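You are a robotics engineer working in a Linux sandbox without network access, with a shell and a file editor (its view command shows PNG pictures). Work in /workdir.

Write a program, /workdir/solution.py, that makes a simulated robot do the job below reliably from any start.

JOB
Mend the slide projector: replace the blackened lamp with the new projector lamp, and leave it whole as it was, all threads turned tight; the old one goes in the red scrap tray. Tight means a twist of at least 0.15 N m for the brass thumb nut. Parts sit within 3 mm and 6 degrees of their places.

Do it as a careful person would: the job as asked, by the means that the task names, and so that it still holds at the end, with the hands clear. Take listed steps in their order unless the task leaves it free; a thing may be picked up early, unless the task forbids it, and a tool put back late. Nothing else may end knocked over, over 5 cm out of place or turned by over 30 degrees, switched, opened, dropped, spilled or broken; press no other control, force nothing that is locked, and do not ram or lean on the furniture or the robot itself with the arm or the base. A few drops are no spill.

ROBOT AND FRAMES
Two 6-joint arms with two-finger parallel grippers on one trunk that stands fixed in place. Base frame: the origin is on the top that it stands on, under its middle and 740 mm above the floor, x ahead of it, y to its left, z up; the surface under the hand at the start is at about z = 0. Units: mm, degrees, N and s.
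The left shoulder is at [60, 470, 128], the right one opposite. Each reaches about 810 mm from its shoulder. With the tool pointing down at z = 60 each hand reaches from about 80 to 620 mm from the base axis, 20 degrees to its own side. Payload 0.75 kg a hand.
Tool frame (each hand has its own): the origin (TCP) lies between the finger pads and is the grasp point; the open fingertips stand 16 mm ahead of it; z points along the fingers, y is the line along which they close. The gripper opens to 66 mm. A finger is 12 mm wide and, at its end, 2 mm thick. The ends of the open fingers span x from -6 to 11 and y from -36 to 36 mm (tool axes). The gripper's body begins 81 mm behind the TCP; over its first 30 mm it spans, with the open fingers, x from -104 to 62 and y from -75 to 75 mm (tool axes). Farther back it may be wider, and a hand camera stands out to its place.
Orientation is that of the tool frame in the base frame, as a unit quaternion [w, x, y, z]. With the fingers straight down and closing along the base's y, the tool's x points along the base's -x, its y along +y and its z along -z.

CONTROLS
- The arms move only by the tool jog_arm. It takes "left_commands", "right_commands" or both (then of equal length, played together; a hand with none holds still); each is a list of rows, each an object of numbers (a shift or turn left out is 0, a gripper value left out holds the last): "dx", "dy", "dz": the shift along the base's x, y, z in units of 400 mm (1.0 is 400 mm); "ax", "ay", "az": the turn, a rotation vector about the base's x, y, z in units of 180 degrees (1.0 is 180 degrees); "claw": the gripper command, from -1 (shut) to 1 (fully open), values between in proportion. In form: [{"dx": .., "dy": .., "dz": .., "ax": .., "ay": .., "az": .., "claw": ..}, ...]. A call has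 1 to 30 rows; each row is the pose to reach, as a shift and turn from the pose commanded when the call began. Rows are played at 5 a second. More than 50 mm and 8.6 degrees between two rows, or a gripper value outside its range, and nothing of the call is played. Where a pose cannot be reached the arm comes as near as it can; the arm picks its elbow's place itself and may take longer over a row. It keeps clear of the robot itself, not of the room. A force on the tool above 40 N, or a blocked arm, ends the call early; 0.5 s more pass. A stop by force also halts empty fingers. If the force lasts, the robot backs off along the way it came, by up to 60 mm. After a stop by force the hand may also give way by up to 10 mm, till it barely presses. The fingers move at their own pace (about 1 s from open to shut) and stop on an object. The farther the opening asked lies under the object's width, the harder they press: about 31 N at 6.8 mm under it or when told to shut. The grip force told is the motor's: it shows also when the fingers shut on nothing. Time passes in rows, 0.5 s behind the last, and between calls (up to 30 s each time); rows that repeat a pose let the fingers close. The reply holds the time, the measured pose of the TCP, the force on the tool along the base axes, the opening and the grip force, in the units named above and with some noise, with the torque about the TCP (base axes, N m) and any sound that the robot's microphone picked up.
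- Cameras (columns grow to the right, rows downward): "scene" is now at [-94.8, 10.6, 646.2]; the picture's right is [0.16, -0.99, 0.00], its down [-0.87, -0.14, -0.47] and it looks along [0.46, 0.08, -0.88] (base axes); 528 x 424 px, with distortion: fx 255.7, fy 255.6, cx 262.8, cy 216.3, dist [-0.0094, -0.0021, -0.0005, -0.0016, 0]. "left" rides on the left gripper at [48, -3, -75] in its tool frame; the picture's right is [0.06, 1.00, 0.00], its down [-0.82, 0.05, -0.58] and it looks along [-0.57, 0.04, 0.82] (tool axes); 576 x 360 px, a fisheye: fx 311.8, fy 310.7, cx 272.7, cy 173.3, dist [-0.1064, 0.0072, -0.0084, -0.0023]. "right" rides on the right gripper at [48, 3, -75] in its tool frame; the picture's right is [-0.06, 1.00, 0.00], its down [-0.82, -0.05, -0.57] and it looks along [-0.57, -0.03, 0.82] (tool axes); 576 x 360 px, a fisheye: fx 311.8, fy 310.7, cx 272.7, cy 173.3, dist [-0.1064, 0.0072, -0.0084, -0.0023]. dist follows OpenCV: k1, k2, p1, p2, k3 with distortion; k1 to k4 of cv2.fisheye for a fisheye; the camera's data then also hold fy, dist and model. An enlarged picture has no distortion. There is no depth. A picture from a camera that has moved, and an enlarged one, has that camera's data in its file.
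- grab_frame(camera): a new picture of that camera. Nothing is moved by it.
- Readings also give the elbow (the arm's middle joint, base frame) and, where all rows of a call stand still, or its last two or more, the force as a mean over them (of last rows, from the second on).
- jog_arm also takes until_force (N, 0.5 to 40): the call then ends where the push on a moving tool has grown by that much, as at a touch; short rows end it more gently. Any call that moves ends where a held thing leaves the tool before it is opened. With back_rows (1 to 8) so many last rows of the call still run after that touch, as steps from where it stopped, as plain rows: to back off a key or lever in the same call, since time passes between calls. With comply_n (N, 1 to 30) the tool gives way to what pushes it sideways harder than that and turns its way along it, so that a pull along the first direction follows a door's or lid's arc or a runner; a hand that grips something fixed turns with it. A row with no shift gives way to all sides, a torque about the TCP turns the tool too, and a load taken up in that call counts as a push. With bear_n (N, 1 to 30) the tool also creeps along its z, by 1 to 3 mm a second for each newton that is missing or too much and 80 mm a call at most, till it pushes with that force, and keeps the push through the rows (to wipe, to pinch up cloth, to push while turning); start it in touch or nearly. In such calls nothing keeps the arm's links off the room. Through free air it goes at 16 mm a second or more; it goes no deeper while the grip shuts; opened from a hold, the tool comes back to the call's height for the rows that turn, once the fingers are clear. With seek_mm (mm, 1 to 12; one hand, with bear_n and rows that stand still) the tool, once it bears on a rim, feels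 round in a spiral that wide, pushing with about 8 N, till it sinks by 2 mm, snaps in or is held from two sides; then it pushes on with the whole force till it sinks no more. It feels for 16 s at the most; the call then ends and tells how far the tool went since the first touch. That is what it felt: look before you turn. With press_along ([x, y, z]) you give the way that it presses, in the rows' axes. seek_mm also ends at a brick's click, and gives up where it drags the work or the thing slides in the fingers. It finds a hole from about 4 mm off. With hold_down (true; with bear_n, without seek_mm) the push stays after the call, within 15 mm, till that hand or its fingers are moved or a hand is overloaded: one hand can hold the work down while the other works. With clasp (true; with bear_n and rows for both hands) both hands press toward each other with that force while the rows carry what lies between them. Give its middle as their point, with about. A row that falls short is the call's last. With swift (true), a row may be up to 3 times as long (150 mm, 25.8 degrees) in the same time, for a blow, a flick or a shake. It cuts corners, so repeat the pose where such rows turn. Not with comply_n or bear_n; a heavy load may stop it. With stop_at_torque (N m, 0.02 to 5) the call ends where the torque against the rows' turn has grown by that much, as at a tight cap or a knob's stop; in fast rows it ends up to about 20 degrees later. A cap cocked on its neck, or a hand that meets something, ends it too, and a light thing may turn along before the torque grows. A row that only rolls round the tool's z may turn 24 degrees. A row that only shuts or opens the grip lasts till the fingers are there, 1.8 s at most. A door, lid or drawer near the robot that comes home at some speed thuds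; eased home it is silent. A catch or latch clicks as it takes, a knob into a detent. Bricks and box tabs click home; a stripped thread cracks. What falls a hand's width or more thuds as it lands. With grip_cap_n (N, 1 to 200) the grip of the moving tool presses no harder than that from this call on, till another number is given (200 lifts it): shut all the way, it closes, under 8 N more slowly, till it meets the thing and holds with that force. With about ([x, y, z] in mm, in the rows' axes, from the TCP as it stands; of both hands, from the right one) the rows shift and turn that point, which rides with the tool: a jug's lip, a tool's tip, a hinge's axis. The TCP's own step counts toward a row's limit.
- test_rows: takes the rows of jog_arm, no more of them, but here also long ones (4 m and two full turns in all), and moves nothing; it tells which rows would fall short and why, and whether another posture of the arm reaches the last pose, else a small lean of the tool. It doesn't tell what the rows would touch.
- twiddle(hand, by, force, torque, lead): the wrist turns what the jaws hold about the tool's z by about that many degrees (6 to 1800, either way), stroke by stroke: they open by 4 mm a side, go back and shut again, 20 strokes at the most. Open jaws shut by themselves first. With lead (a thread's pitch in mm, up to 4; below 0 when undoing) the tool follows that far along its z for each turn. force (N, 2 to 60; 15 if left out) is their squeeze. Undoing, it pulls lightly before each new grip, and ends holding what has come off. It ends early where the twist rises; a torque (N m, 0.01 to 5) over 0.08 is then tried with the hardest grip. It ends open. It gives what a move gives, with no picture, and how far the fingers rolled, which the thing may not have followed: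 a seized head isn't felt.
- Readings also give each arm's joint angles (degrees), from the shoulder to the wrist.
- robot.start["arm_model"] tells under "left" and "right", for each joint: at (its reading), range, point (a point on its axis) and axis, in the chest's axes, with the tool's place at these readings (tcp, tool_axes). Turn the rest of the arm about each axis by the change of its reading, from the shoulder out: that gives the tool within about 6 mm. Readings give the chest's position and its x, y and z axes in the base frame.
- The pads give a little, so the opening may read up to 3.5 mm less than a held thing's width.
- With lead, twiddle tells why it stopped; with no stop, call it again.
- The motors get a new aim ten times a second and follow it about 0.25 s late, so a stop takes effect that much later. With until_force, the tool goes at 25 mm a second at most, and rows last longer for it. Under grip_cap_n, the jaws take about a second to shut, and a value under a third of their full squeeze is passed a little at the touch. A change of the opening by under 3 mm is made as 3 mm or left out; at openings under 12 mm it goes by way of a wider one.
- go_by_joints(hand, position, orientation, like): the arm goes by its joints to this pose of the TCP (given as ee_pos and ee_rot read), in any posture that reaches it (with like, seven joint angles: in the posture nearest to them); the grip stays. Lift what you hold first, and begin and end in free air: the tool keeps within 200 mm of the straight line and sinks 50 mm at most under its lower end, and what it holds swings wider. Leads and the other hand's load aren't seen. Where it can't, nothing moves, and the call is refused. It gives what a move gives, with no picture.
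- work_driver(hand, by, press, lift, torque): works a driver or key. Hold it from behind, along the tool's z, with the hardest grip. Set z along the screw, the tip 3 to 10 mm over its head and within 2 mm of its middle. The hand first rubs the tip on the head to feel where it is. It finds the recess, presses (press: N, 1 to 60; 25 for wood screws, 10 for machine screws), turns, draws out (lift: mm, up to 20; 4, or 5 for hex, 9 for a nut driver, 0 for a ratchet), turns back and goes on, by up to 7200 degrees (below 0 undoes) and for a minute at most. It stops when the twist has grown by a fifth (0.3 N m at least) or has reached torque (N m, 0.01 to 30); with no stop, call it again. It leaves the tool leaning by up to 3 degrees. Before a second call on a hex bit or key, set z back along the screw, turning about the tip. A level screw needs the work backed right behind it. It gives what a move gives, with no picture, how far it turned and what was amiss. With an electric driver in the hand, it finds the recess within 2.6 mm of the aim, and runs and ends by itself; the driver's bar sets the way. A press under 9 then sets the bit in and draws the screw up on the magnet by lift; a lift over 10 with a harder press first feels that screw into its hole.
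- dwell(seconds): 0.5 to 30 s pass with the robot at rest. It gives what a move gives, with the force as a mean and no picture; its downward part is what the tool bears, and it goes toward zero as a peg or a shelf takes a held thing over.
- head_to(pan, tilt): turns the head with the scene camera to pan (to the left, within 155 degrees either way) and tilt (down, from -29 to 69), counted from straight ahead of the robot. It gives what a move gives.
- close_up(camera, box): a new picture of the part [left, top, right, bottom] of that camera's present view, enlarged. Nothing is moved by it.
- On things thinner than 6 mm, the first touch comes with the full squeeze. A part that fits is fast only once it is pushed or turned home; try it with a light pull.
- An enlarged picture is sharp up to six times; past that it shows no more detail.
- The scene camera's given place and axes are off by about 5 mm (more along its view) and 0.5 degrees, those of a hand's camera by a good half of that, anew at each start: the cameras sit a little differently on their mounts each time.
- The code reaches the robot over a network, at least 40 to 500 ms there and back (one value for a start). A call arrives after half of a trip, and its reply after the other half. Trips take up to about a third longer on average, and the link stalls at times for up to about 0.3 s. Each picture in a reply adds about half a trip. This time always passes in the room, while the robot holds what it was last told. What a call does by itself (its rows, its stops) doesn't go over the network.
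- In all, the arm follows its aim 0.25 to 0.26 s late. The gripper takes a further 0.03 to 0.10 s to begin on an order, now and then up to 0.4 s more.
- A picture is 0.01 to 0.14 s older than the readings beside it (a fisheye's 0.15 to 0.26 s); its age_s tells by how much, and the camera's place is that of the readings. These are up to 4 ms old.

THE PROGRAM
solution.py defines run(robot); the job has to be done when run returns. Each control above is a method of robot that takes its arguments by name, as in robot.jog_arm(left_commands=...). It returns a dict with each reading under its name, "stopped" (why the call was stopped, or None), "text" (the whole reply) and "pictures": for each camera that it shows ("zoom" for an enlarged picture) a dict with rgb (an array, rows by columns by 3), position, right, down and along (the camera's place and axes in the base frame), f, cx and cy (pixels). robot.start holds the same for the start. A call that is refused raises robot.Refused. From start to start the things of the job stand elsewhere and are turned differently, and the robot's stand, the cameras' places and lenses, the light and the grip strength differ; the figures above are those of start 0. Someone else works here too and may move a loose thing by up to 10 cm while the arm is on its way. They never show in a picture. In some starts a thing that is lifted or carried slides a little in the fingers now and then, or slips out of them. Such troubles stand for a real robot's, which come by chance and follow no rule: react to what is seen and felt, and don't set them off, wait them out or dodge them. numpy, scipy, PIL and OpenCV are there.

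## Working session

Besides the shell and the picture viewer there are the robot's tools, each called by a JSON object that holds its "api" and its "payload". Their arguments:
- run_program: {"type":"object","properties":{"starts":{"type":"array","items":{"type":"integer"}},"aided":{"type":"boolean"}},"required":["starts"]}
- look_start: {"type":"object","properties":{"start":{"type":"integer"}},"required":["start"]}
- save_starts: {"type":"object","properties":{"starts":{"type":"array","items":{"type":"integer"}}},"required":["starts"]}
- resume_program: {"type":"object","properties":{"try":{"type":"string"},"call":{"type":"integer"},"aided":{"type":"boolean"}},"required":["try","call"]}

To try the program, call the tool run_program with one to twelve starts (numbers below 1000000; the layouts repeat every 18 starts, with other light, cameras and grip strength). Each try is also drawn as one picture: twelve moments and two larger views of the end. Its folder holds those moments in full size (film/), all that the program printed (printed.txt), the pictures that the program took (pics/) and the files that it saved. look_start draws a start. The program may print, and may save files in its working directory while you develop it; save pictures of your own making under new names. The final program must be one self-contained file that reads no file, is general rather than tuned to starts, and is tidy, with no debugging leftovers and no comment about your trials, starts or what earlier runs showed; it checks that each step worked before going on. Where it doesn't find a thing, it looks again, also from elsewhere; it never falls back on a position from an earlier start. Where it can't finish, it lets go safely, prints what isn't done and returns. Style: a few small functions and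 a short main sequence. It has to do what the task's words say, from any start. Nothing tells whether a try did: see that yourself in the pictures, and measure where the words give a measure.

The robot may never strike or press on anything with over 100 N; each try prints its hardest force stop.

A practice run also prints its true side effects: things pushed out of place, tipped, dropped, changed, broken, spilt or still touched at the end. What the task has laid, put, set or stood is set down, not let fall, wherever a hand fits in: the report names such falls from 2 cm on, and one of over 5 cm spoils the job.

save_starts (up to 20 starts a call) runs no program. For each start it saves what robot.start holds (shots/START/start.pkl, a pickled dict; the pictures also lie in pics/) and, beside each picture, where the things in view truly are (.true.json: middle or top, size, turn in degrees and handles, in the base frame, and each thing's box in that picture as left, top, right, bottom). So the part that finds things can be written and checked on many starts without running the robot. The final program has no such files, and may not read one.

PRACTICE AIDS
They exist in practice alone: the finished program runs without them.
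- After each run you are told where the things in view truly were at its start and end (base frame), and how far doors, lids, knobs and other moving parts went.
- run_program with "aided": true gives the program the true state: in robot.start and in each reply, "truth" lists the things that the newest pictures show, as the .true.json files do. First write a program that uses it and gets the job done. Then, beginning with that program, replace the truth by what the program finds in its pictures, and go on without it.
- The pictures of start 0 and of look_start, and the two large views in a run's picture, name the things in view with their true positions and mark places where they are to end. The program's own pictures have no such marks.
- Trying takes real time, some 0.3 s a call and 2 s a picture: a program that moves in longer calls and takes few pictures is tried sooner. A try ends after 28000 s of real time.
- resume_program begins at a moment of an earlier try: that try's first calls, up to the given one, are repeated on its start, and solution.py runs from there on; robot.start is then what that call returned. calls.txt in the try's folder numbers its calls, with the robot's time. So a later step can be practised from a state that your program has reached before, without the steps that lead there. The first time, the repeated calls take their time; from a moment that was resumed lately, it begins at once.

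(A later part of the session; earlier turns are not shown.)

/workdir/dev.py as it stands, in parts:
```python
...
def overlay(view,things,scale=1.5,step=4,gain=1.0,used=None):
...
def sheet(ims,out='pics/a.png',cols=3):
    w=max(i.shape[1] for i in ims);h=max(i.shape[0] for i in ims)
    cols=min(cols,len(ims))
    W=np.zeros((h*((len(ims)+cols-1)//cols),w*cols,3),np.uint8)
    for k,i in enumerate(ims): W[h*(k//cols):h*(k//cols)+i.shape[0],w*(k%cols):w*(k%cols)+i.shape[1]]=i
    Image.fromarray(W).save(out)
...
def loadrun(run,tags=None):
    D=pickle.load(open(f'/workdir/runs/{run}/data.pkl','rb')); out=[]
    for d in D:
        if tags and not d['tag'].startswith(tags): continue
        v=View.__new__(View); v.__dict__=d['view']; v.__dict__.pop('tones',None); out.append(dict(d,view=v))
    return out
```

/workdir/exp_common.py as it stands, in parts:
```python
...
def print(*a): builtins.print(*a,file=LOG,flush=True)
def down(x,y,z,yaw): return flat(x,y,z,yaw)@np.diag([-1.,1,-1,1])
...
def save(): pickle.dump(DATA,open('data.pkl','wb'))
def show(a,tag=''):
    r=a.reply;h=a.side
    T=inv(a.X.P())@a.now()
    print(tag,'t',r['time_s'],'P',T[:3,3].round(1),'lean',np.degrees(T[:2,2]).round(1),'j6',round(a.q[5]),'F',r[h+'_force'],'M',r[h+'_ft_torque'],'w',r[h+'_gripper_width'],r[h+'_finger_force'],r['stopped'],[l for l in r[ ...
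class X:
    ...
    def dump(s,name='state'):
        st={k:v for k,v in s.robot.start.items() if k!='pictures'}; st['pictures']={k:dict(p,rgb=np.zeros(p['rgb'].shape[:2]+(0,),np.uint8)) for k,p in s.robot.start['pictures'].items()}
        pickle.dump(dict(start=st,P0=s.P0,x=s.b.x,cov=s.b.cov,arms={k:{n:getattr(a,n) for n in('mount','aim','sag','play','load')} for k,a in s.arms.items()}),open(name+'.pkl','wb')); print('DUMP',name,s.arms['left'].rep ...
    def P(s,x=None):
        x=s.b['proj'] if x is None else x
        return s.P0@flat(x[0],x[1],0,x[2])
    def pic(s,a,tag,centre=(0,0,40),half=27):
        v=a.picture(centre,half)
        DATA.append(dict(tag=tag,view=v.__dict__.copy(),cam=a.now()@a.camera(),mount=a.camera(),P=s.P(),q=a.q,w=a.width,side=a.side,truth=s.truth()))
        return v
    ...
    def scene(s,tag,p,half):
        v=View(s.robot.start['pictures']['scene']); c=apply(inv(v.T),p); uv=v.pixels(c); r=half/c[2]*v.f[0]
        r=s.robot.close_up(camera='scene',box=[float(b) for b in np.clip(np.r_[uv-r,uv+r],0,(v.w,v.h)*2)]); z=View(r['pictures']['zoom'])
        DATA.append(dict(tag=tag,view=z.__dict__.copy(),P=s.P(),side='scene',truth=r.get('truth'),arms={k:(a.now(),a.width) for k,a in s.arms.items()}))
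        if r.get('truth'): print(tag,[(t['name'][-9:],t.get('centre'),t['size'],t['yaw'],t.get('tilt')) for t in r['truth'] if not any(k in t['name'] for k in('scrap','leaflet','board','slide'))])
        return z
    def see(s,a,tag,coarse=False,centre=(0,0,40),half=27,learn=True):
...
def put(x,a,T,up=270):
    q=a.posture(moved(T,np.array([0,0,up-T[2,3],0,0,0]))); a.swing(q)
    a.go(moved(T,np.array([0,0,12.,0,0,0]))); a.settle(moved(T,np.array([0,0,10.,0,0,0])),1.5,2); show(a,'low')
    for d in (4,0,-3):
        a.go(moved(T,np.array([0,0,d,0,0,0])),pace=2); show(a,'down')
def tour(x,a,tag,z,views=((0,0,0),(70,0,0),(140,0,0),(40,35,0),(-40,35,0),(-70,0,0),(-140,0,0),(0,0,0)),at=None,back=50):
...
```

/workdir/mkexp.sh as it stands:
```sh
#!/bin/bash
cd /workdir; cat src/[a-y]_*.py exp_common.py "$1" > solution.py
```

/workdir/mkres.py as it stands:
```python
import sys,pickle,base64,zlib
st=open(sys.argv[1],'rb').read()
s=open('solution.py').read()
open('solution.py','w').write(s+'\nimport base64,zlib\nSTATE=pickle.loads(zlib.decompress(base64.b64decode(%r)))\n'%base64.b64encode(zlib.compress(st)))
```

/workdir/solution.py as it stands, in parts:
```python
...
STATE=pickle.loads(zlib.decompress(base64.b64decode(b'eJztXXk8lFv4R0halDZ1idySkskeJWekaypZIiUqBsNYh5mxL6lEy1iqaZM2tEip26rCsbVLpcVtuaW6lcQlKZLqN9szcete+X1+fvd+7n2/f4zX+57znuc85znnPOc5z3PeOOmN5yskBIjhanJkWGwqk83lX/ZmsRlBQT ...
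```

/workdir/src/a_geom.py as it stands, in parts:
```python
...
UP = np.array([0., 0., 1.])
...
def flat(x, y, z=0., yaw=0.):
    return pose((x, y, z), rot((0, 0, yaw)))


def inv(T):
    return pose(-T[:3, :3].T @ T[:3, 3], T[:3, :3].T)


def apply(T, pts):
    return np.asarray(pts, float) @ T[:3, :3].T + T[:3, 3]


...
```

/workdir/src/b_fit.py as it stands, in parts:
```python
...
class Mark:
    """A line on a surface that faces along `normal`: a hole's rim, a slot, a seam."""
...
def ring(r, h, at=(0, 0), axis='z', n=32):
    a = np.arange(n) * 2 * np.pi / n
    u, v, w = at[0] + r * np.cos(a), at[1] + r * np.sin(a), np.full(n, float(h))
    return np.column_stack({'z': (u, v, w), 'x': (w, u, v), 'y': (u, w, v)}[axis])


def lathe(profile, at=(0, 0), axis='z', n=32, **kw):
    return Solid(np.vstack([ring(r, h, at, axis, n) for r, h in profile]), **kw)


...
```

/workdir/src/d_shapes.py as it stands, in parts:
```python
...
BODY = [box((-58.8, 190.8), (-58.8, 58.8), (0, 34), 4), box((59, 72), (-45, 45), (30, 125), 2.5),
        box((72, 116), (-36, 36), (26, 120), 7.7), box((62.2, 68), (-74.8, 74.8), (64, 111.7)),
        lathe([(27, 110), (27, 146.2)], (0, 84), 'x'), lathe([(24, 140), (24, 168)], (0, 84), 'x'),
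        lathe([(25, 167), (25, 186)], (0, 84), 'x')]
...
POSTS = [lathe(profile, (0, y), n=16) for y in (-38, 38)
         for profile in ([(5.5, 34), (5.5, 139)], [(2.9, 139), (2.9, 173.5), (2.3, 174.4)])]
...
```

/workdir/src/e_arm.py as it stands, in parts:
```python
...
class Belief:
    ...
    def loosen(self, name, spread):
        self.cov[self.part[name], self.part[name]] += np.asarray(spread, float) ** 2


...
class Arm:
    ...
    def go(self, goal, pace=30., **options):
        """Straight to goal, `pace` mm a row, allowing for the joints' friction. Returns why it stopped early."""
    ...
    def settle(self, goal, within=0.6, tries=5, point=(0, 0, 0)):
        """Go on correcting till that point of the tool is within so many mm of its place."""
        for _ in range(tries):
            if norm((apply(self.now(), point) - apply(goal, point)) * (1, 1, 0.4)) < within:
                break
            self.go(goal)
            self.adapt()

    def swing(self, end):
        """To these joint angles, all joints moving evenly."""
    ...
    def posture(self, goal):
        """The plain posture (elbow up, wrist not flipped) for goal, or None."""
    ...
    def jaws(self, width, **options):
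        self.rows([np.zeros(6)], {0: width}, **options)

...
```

```bash
cd /workdir && cat runs/010_start0/log.txt | cut -c1-260; tail -5 runs/010_start0/calls.txt; python3 - <<'E'
from dev import *
D=loadrun('010_start0')
print([d['tag'] for d in D])
sheet([cv2.resize(d['view'].rgb,None,fx=.75,fy=.75) for d in D][:9],'pics/a.png',3)
E
```

```text
b0 seen [ 0.29  1.61  0.63  0.36 -0.15  0.14] 0.91
b1 seen [ 0.16  1.37  0.36  0.32 -0.07  0.1 ] 0.92
b2 seen [ 0.04  1.1   0.31  0.21 -0.01 -0.01] 0.91
at t 286.3 P [  1.    0.1 161.5] lean [-0.  -0.1] j6 -12 F [-0.3, -0.2, 1.8] M [0.04, 0.05, 0.02] w 23.7 0.0 None []
grip t 288.2 P [  0.   -0.2 160.9] lean [-0.2 -0.1] j6 -12 F [0.4, 1.2, 2.9] M [-0.06, 0.02, 0.05] w 11.4 30.7 None []
lift t 289.9 P [  0.    0.1 163.6] lean [-0.4  0.1] j6 -12 F [1.1, -0.9, -4.4] M [0.03, -0.04, -0.06] w 11.4 31.4 None []
lift t 292.0 P [  0.4  -0.8 177.1] lean [-0.4 -0.2] j6 -11 F [-0.1, 0.3, -5.2] M [-0.06, -0.03, 0.02] w 11.4 31.3 None []
lift t 294.3 P [  0.1   0.2 197.3] lean [-0.5 -0.1] j6 -12 F [-1.1, 0.0, -4.6] M [-0.07, 0.02, 0.02] w 11.4 31.8 None []
lift t 297.0 P [  0.7   1.1 227. ] lean [-0.3 -0.1] j6 -12 F [-1.0, 0.3, -5.3] M [-0.03, -0.04, 0.02] w 11.4 30.8 None []
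low t 304.2 P [-148.2  230.3   44.8] lean [2.1 2.3] j6 -61 F [-1.2, 3.1, 21.1] M [-2.55, -0.53, -0.57] w 11.4 31.7 None []
down t 307.5 P [-146.6  232.2   43.8] lean [2.6 3.1] j6 -61 F [-4.9, 7.1, 29.6] M [-3.84, -0.82, -0.78] w 11.4 31.3 None []
down t 311.0 P [-145.5  233.    43. ] lean [3.  3.6] j6 -61 F [-7.3, 6.5, 30.9] M [-3.75, -1.02, -0.84] w 11.4 30.5 None []
down t 314.8 P [-145.1  232.5   42.7] lean [3.2 3.4] j6 -60 F [-9.6, 7.9, 33.4] M [-4.03, -0.83, -0.58] w 11.4 31.0 None []
179 307.5 s jog_arm
180 311.0 s jog_arm
181 314.8 s jog_arm
182 316.2 s jog_arm
183 316.6 s close_up
['b0', 'b1', 'b2', 'bgrip', 'bup', 'bup', 'bup', 'bup', 'bput']
```

View /workdir/pics/a.png

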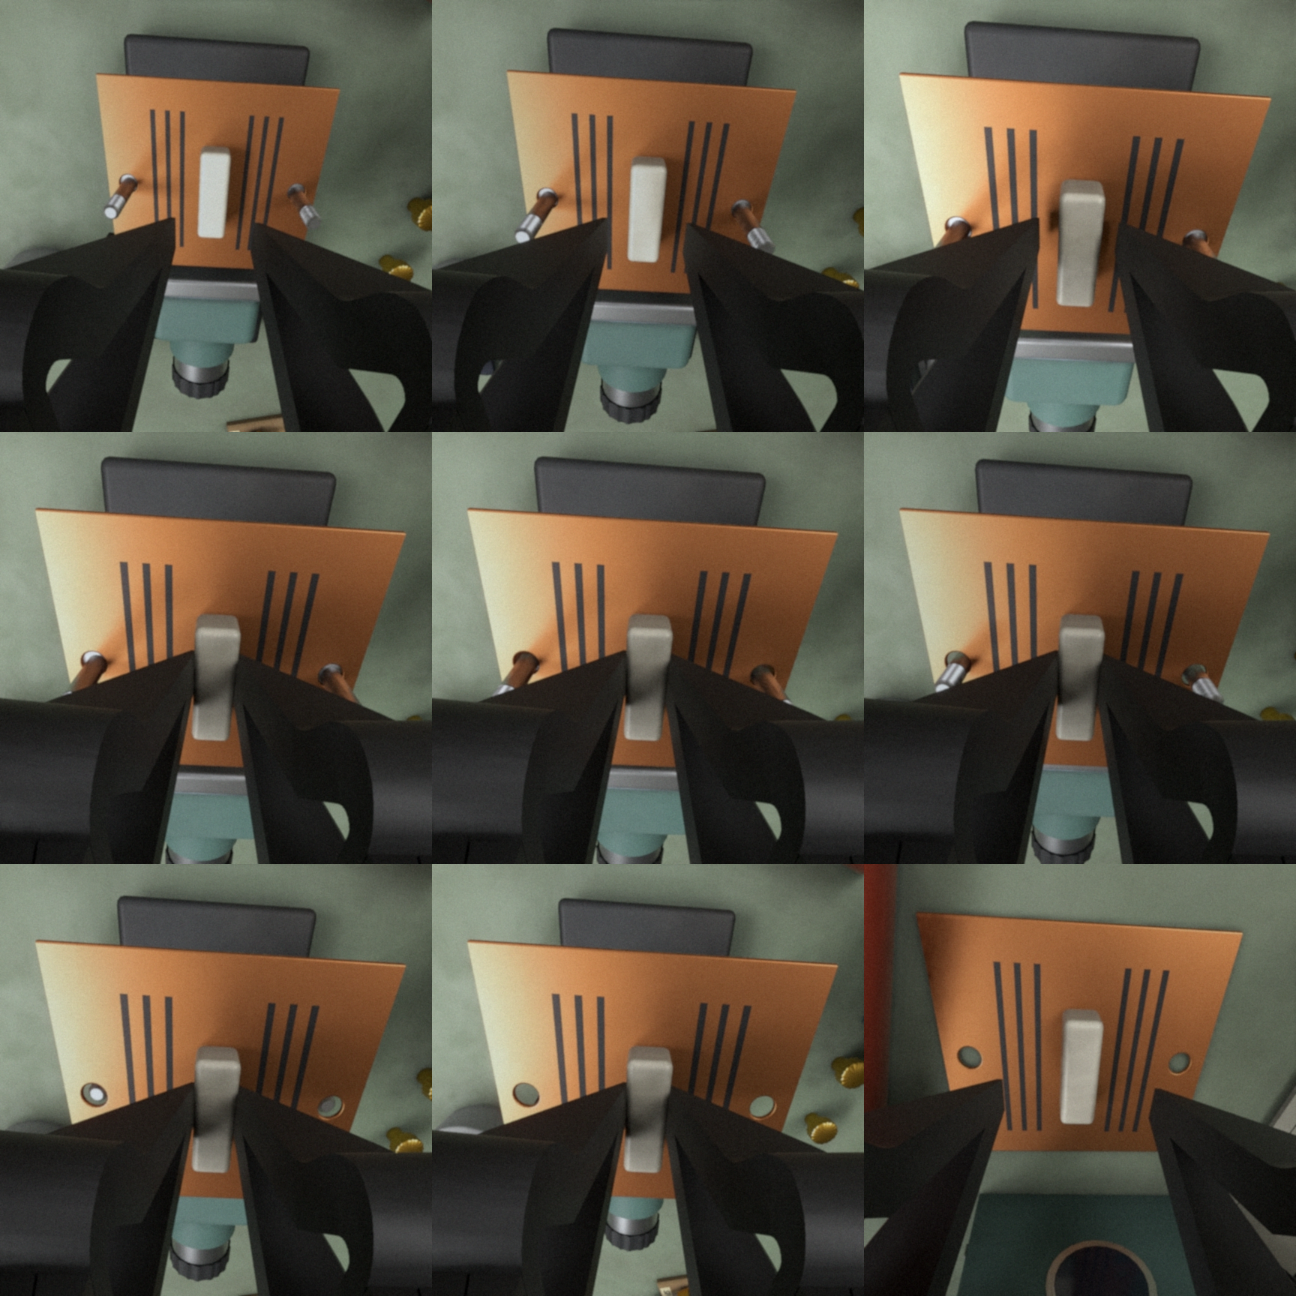

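```bash
cd /workdir && grep -n "297\.\|298\." runs/010_start0/calls.txt; cat > e7.py <<'E'
def run(robot):
    x=X(robot,STATE); a=x.arms['left']; x.on=x.on[:1]+[(POSTS,np.eye(4))]
    try:
        put(x,a,down(330,480,21,0),260); a.jaws(45); x.pic(a,'bput'); a.go(down(330,480,240,0))
        a.jaws(66)
        tour(x,a,'chim',150)
        x.scene('chim',apply(x.P(),(0,0,100)),100)
        a.swing(a.posture(x.P()@down(0,0,215,90))); x.see(a,'c90')
        x.dump('chim')
    finally: save()
E
./mkexp.sh e7.py; python3 mkres.py runs/009_start0/baf.pkl
```

```text
173:173 297.0 s jog_arm
174:174 297.5 s close_up
```

{"api": "resume_program", "payload": {"try": "010_start0", "call": 174, "aided": true}}

```text
start 0: the program ran to its end; ended at 342 s after 30 calls; force stops 0; side effects: none; picture: runs/011_start0/film.png
truly, at the start (base frame, mm): slide projector middle [149.0, 99.0, 87.0], turned -87.0 degrees; lamp hood middle [146.0, 164.0, 107.0], turned -87.0 degrees; new projector lamp middle [234.0, -230.0, 24.0], turned -48.0 degrees; brass thumb nut middle [108.0, 163.0, 178.0], turned -87.0 degrees; brass thumb nut middle [184.0, 166.0, 178.0], turned -87.0 degrees; scrap top [260.0, 330.0, 4.0], turned -104.0 degrees; projector leaflet middle [563.0, 394.0, 133.0], turned -96.0 degrees; red scrap tray middle [260.0, 330.0, 15.0], turned -104.0 degrees; spare lamp parts board middle [268.0, -240.0, 11.0], turned -69.0 degrees
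truly, at the end (base frame, mm): slide projector middle [150.0, 98.0, 87.0], turned -88.0 degrees; lamp chimney middle [148.0, 164.0, 84.0], turned -88.0 degrees; copper heat baffle middle [331.0, 478.0, 9.0], turned 0.0 degrees; lamp hood middle [385.0, 213.0, 73.0], turned -87.0 degrees; new projector lamp middle [234.0, -230.0, 24.0], turned -48.0 degrees; brass thumb nut middle [328.0, 71.0, 16.0], turned -139.0 degrees; brass thumb nut middle [331.0, 128.0, 16.0], turned -152.0 degrees; blackened lamp middle [147.0, 164.0, 79.0], turned -88.0 degrees; red scrap tray middle [260.0, 330.0, 15.0], turned -104.0 degrees; spare lamp parts board middle [268.0, -240.0, 11.0], turned -69.0 degrees
truly, parts that move: toaster browning dial turns from 0 (shut) to 250 (open) degrees: 100 at the start, 100 to 100 on the way, 100 at the end
```

```bash
cd /workdir && cat runs/011_start0/log.txt | cut -c1-400; python3 - <<'E'
from dev import *
D=loadrun('011_start0')
print([d['tag'] for d in D])
sheet([d['view'].rgb for d in D][1:10],'pics/a.png',3)
E
```

```text
low t 305.3 P [-307.2  200.7   33.1] lean [-0.1 -0. ] j6 0 F [1.1, -0.2, 1.2] M [-0.02, 0.06, -0.05] w 11.4 30.6 None []
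down t 307.1 P [-306.   200.7   28.1] lean [ 0.1 -0. ] j6 0 F [-2.4, 1.6, 13.1] M [0.0, 0.22, 0.03] w 11.4 31.5 None []
down t 308.8 P [-306.   201.1   27. ] lean [0.1 0. ] j6 0 F [-5.9, 0.6, 22.9] M [0.0, 0.31, 0.06] w 11.4 31.0 None []
down t 310.6 P [-305.9  201.8   25. ] lean [0.1 0.2] j6 0 F [-7.6, 0.4, 26.3] M [-0.04, 0.33, 0.03] w 11.4 30.9 None []
chim0 seen [-0.22  0.73  0.08  0.07  0.02  0.03] 0.78
chim1 seen [-0.22  0.47 -0.05  0.02  0.01  0.1 ] 0.76
chim2 seen [-0.35  0.12 -0.03 -0.09 -0.02  0.17] 0.78
chim3 seen [-0.09  0.41  0.36 -0.05  0.11  0.17] 0.66
chim4 seen [ 0.59  0.87  1.03  0.05 -0.17 -0.04] 0.75
chim5 seen [-1.12  0.92  0.37 -0.03  0.21 -0.4 ] 0.81
chim6 seen [ 0.2   1.12  0.78 -0.01  0.32 -0.48] 0.74
chim7 seen [-1.72  0.38 -0.19  0.1   0.26 -0.3 ] 0.79
chim [('p chimney', [148.0, 164.0, 84.0], [44.0, 46.0, 100.0], -88.0, 0), ('at baffle', [331.0, 478.0, 9.0], [82.0, 94.0, 17.0], 0.0, 0), ('lamp hood', [385.0, 213.0, 73.0], [94.0, 106.0, 145.0], -87.0, 0), ('ctor lamp', [234.0, -230.0, 24.0], [32.0, 32.0, 87.0], -48.0, 90), ('thumb nut', [328.0, 71.0, 16.0], [24.0, 24.0, 32.0], -139.0, 0), ('thumb nut', [331.0, 128.0, 16.0], [24.0, 24.0, 32.0], -
c90 seen [-0.07 -0.7  -0.33  0.08  0.27 -0.26] 0.82
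DUMP chim 341.1 300.3
['bput', 'chim0', 'chim1', 'chim2', 'chim3', 'chim4', 'chim5', 'chim6', 'chim7', 'chim', 'c90']
```

View /workdir/pics/a.png

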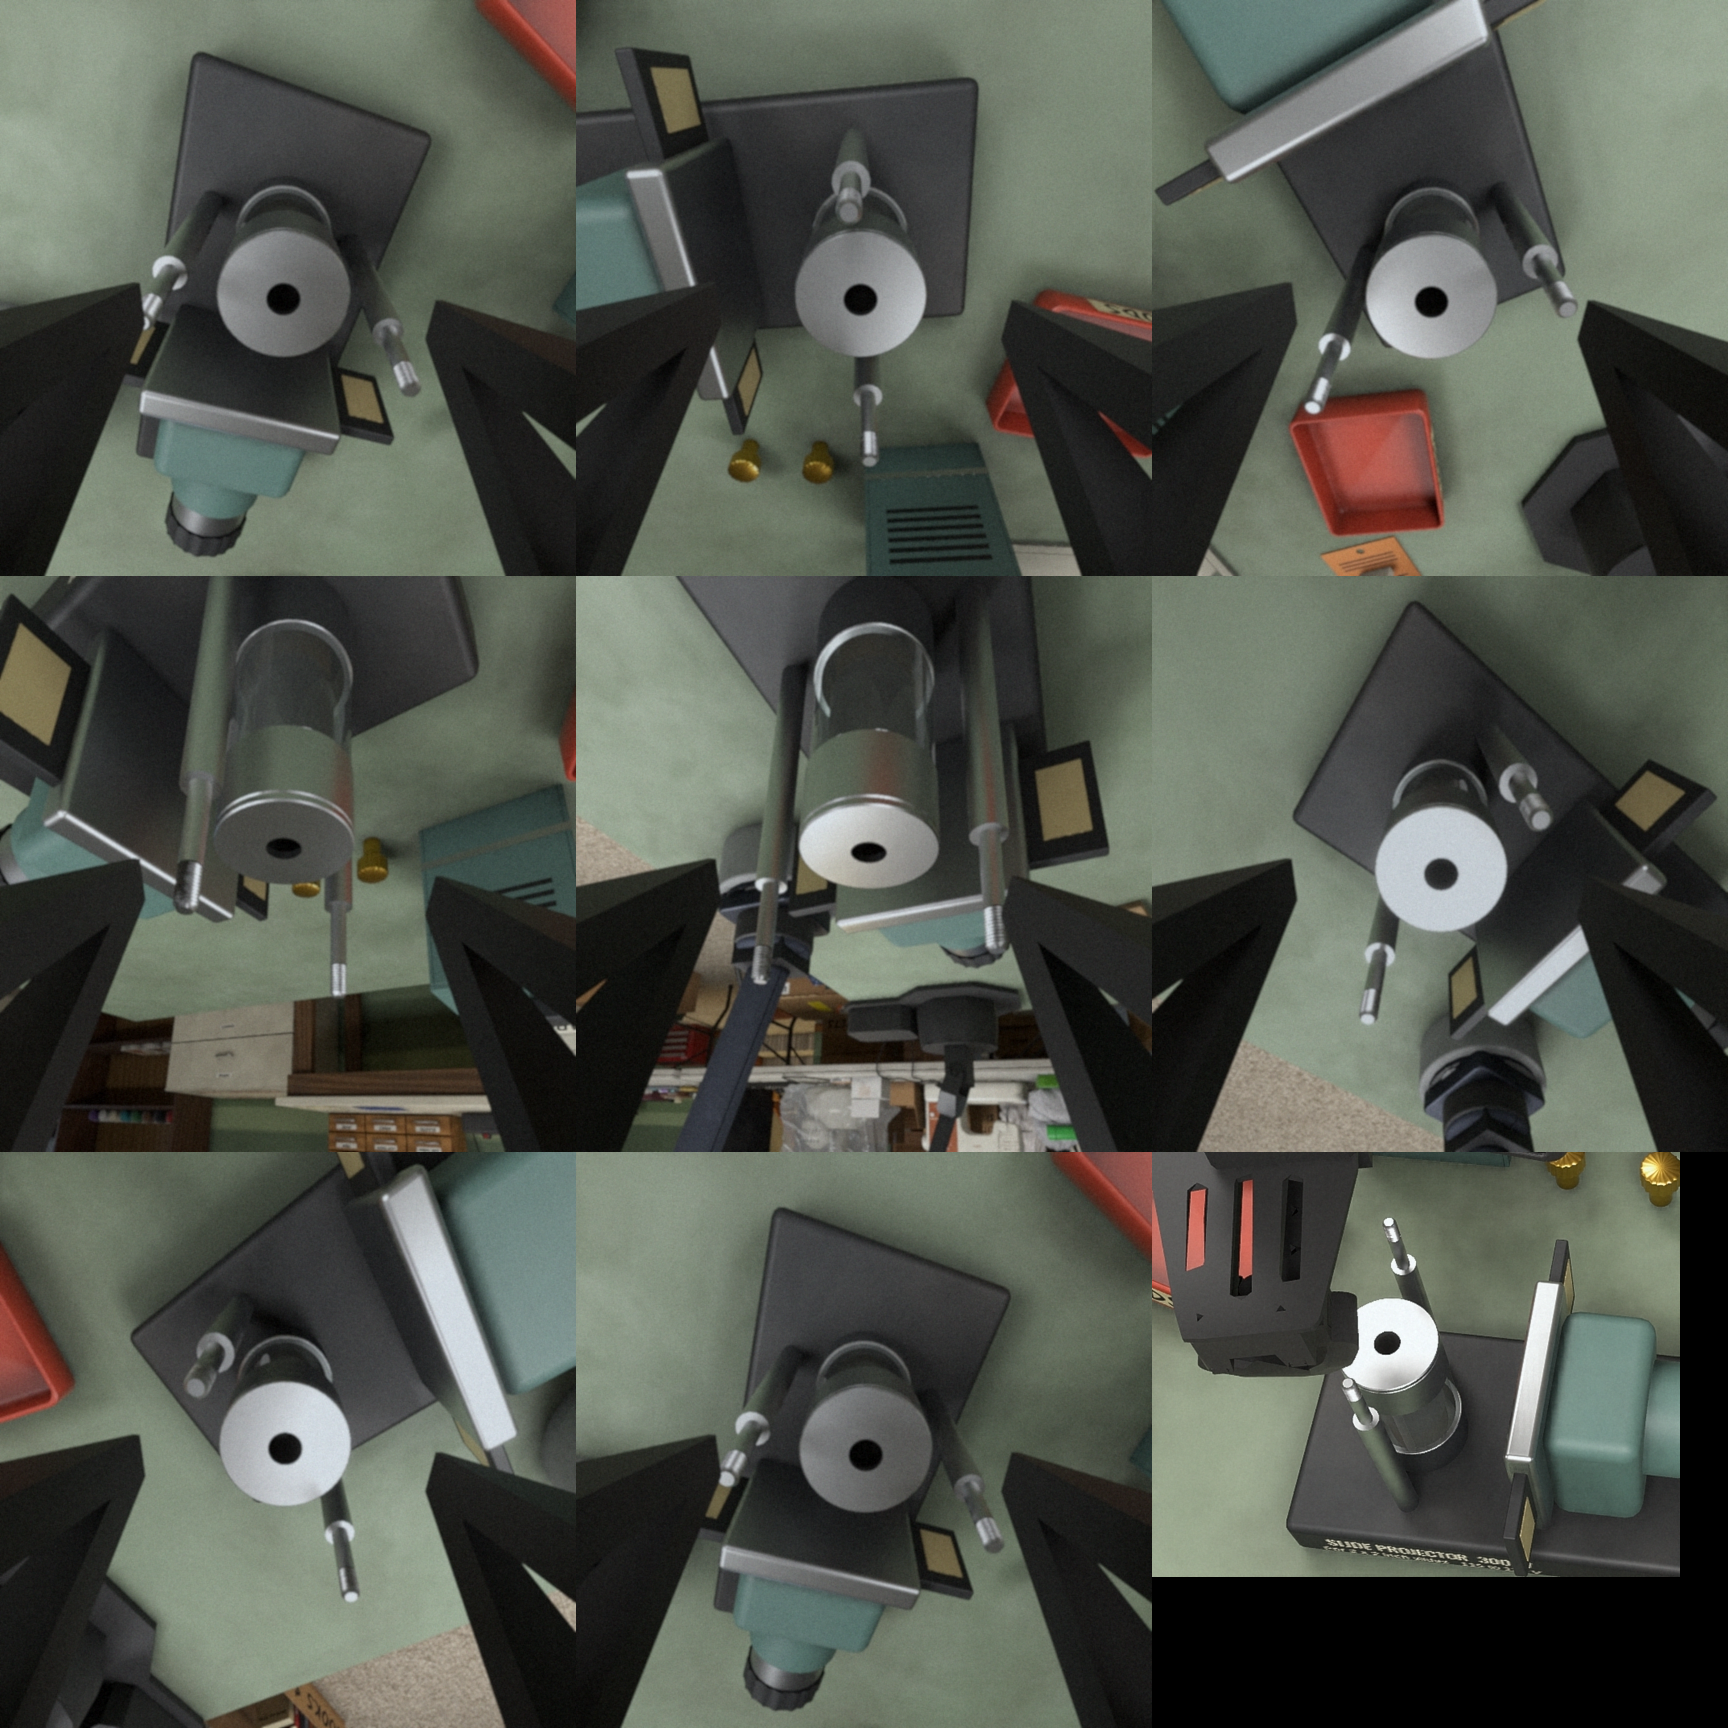

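```bash
cd /workdir && cat > m1.py <<'E'
from batool import *
R=loadrun('011_start0',('chim',))
M=[lathe([(22,34),(22,134)]),lathe([(23,105),(23,106)]),lathe([(23,60),(23,61)]),Mark(ring(5.5,134),UP)]
ims=[]
for d in R[3:5]:
    C=inv(d['P'])@d['cam']
    ims.append(overlay(d['view'],[(BODY+POSTS,inv(C)),(M,inv(C))],1.6,8,1.7))
sheet(ims)
E
python3 m1.py
```

```text
(no output)
```

View /workdir/pics/a.png

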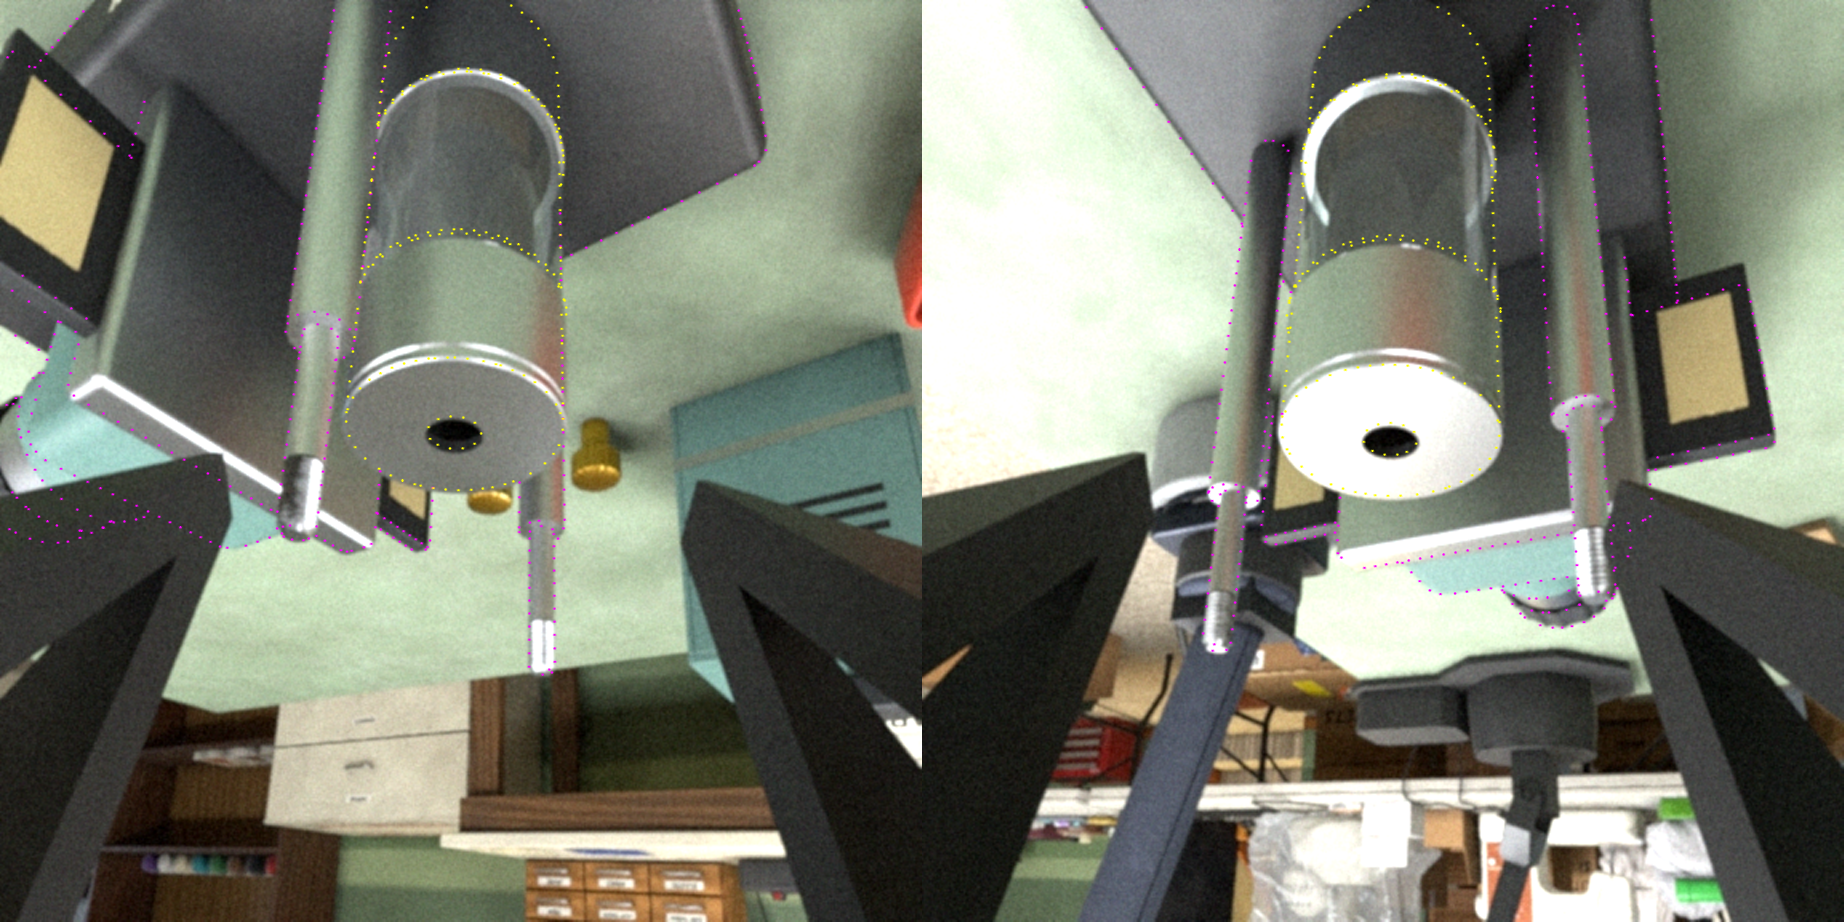

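```bash
cd /workdir && python3 - <<'E'
s=open('src/d_shapes.py').read()
s=s.replace("NUT = [","""CHIMNEY = [lathe([(22, 0), (22, 100)]), Mark(ring(5.5, 100), UP)]
NUT = [""")
open('src/d_shapes.py','w').write(s)
E
cat > e8.py <<'E'
def run(robot):
    x=X(robot,STATE); a=x.arms['left']; x.on=x.on[:1]+[(POSTS,np.eye(4)),(CHIMNEY,flat(0,0,34))]
    try:
        x.b.loosen('proj',[1,1,1]); x.see(a,'c')
        a.jaws(58)
        a.settle(x.P()@down(0,0,190,90)); x.see(a,'c')
        a.settle(x.P()@down(0,0,160,90)); x.see(a,'c')
        a.go(x.P()@down(0,0,130,90),pace=6); a.settle(x.P()@down(0,0,130,90)); x.see(a,'c'); show(a,'at')
        a.jaws(0,grip_cap_n=20); show(a,'grip'); x.pic(a,'cgrip')
        for z in (135,145,170,200,240,300):
            a.go(x.P()@down(0,0,z,90),pace=5); show(a,'lift'); x.pic(a,'cup')
        x.scene('cup',apply(x.P(),(0,0,170)),140)
        x.on.pop()
        put(x,a,down(215,480,101,0),300); a.jaws(60); x.pic(a,'cput'); a.go(down(215,480,280,0))
        a.jaws(66)
        tour(x,a,'old',120,back=100)
        x.scene('old',apply(x.P(),(0,0,100)),100)
        a.swing(a.posture(x.P()@down(0,0,215,90))); x.see(a,'o90')
        x.dump('old')
    finally: save()
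E
./mkexp.sh e8.py; python3 mkres.py runs/011_start0/chim.pkl; tail -1 runs/011_start0/calls.txt
```

```text
204 341.4 s close_up
```

{"api": "resume_program", "payload": {"try": "011_start0", "call": 204, "aided": true}}

```text
start 0: the program ran to its end; ended at 415 s after 57 calls; force stops 0; side effects: none; picture: runs/012_start0/film.png
truly, at the start (base frame, mm): slide projector middle [149.0, 99.0, 87.0], turned -87.0 degrees; lamp hood middle [146.0, 164.0, 107.0], turned -87.0 degrees; new projector lamp middle [234.0, -230.0, 24.0], turned -48.0 degrees; brass thumb nut middle [108.0, 163.0, 178.0], turned -87.0 degrees; brass thumb nut middle [184.0, 166.0, 178.0], turned -87.0 degrees; scrap top [260.0, 330.0, 4.0], turned -104.0 degrees; projector leaflet middle [563.0, 394.0, 133.0], turned -96.0 degrees; red scrap tray middle [260.0, 330.0, 15.0], turned -104.0 degrees; spare lamp parts board middle [268.0, -240.0, 11.0], turned -69.0 degrees
truly, at the end (base frame, mm): slide projector middle [150.0, 98.0, 87.0], turned -87.0 degrees; lamp chimney middle [217.0, 479.0, 50.0], turned -90.0 degrees; copper heat baffle middle [331.0, 487.0, 9.0], turned 0.0 degrees; lamp hood middle [385.0, 213.0, 73.0], turned -87.0 degrees; new projector lamp middle [234.0, -230.0, 24.0], turned -48.0 degrees; brass thumb nut middle [328.0, 71.0, 16.0], turned -139.0 degrees; brass thumb nut middle [331.0, 128.0, 16.0], turned -152.0 degrees; blackened lamp middle [147.0, 164.0, 79.0], turned -87.0 degrees; scrap top [260.0, 330.0, 4.0], turned -104.0 degrees; red scrap tray middle [260.0, 330.0, 15.0], turned -104.0 degrees; spare lamp parts board middle [268.0, -240.0, 11.0], turned -69.0 degrees
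truly, parts that move: toaster browning dial turns from 0 (shut) to 250 (open) degrees: 100 at the start, 100 to 100 on the way, 100 at the end
```

```bash
cd /workdir && cat runs/012_start0/log.txt | cut -c1-200; python3 - <<'E'
from dev import *
D=loadrun('012_start0')
print([d['tag'] for d in D])
sheet([cv2.resize(D[i]['view'].rgb,None,fx=.75,fy=.75) for i in (3,4,7,9,10,11,12,13,14,16,17,21)],'pics/a.png',4)
E
```

```text
c seen [ 0.25 -0.39 -0.01  0.05  0.14 -0.14] 0.71
c seen [-0.57  0.03  0.09  0.05  0.09  0.03] 0.68
c seen [-0.5  -0.11 -0.19  0.02  0.08  0.06] 0.64
c seen [-0.51 -0.28  0.71  0.11  0.05  0.09] 0.69
at t 355.7 P [ -0.4   0.4 130.6] lean [ 0.1 -0.1] j6 78 F [-0.5, -0.6, 3.8] M [0.05, 0.06, 0.01] w 57.9 0.0 None []
grip t 358.0 P [ -0.3   0.9 130.2] lean [0.2 0.3] j6 78 F [0.8, -0.6, 5.6] M [0.15, 0.04, -0.02] w 43.5 17.5 None []
lift t 359.5 P [ -0.9   0.3 133.4] lean [-0.4  0. ] j6 78 F [0.5, 1.3, -4.1] M [-0.04, -0.03, -0.08] w 43.5 18.0 None []
lift t 361.4 P [ -0.2  -0.1 142.9] lean [-0.4 -0.2] j6 78 F [0.0, 0.1, -3.3] M [-0.04, -0.06, 0.04] w 43.5 17.5 None []
lift t 363.9 P [  0.4   1.1 166.8] lean [-0.3  0.2] j6 78 F [0.3, -0.4, -3.9] M [-0.07, 0.02, -0.04] w 43.5 17.8 None []
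lift t 366.6 P [  0.2  -0.  196.9] lean [-0.3 -0.1] j6 78 F [0.7, 1.2, -2.9] M [-0.01, -0.06, -0.04] w 43.5 18.8 None []
lift t 369.7 P [  1.   -1.  237.6] lean [-0.2 -0.3] j6 78 F [0.7, -0.2, -4.0] M [-0.03, -0.06, -0.06] w 43.5 17.8 None []
lift t 373.6 P [  0.    0.5 298.8] lean [0.  0.2] j6 78 F [-2.6, 5.6, -4.5] M [-0.06, -0.06, 0.02] w 43.5 17.5 None []
cup [('p chimney', [146.0, 164.0, 252.0], [44.0, 46.0, 100.0], -88.0, 0), ('at baffle', [331.0, 487.0, 9.0], [82.0, 94.0, 17.0], 0.0, 0), ('lamp hood', [385.0, 213.0, 73.0], [94.0, 106.0, 145.0], -87.
low t 379.4 P [-313.    84.2  113.4] lean [0.2 0.2] j6 -1 F [0.3, 0.9, 2.1] M [-0.04, 0.02, -0.08] w 43.5 18.3 None []
down t 381.2 P [-313.    84.2  105.3] lean [0.1 0.3] j6 -1 F [0.6, 0.8, 1.9] M [-0.03, 0.09, 0.05] w 43.5 16.9 None []
down t 382.7 P [-313.1   84.1  101.4] lean [-0.   0.6] j6 -1 F [1.4, 0.3, 2.1] M [0.0, 0.05, -0.04] w 43.5 17.8 None []
down t 383.9 P [-313.1   84.4   98.9] lean [-0.   0.3] j6 -1 F [0.1, 1.5, 2.0] M [-0.01, 0.08, 0.03] w 43.5 17.9 None []
old0 seen [-0.64  0.48 -0.18  0.03  0.05 -0.04] 0.82
old1 seen [-0.12  0.06 -0.1  -0.01 -0.03  0.02] 0.81
old2 seen [ 0.47  0.32  0.16 -0.07 -0.07  0.06] 0.83
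old3 seen [ 0.05  0.3  -1.09  0.11 -0.19  0.33] 0.73
old4 seen [-0.24  1.42 -0.07  0.28  0.34 -0.19] 0.8
old5 seen [-0.26  0.71  0.1  -0.    0.07 -0.18] 0.91
old6 seen [ 0.02  0.69  0.15  0.    0.13 -0.33] 0.82
old7 seen [-0.72  0.39 -0.14  0.04  0.07 -0.03] 0.81
old [('p chimney', [217.0, 479.0, 50.0], [44.0, 46.0, 100.0], -90.0, 0), ('at baffle', [331.0, 487.0, 9.0], [82.0, 94.0, 17.0], 0.0, 0), ('lamp hood', [385.0, 213.0, 73.0], [94.0, 106.0, 145.0], -87.0
o90 seen [ 0.   -0.25  0.08 -0.01 -0.04 -0.01] 0.89
DUMP old 414.1 344.2
['c', 'c', 'c', 'c', 'cgrip', 'cup', 'cup', 'cup', 'cup', 'cup', 'cup', 'cup', 'cput', 'old0', 'old1', 'old2', 'old3', 'old4', 'old5', 'old6', 'old7', 'old', 'o90']
```

View /workdir/pics/a.png

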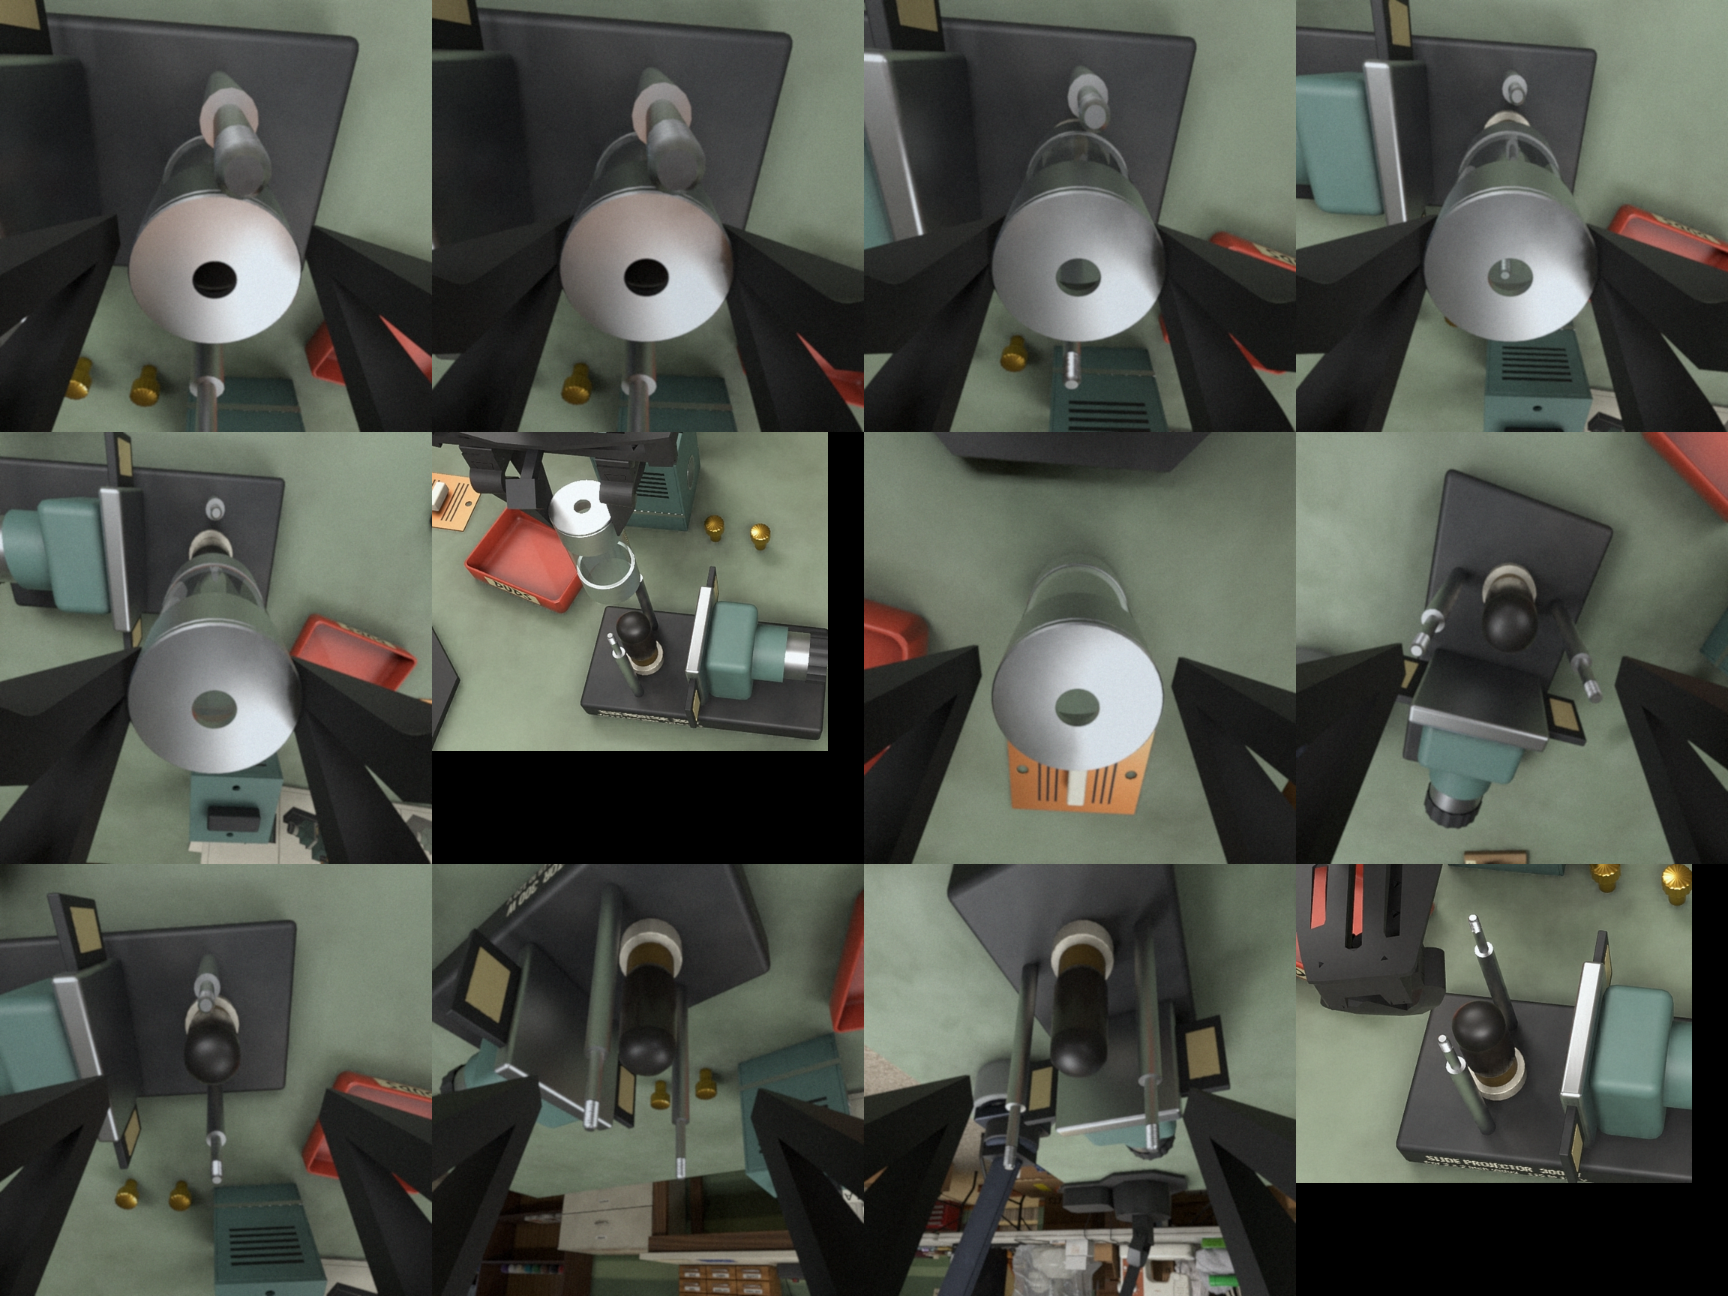

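```bash
cd /workdir && cat > m2.py <<'E'
from batool import *
R=loadrun('012_start0',('old',))
D=dict(sr=18,sz=48,br=12,bz=66,gr=16,g0=72,top=122.5,dome=14)
def model(d):
    g=type('o',(),d)
    a=np.radians([0,22,45,67,85])
    return [lathe([(g.sr,34),(g.sr,g.sz)]),lathe([(g.br,g.sz),(g.br,g.bz)]),lathe([(g.br,g.bz),(g.gr,g.g0)]+[(g.gr*np.cos(t),g.top-g.dome+g.dome*np.sin(t)) for t in a])]
ims=[]
for d in R[3:5]:
    C=inv(d['P'])@d['cam']
    ims.append(overlay(d['view'],[(BODY+POSTS,inv(C)),(model(D),inv(C))],3,8,2.2)[150:1050,450:1350])
sheet(ims)
E
python3 m2.py
```

```text
(no output)
```

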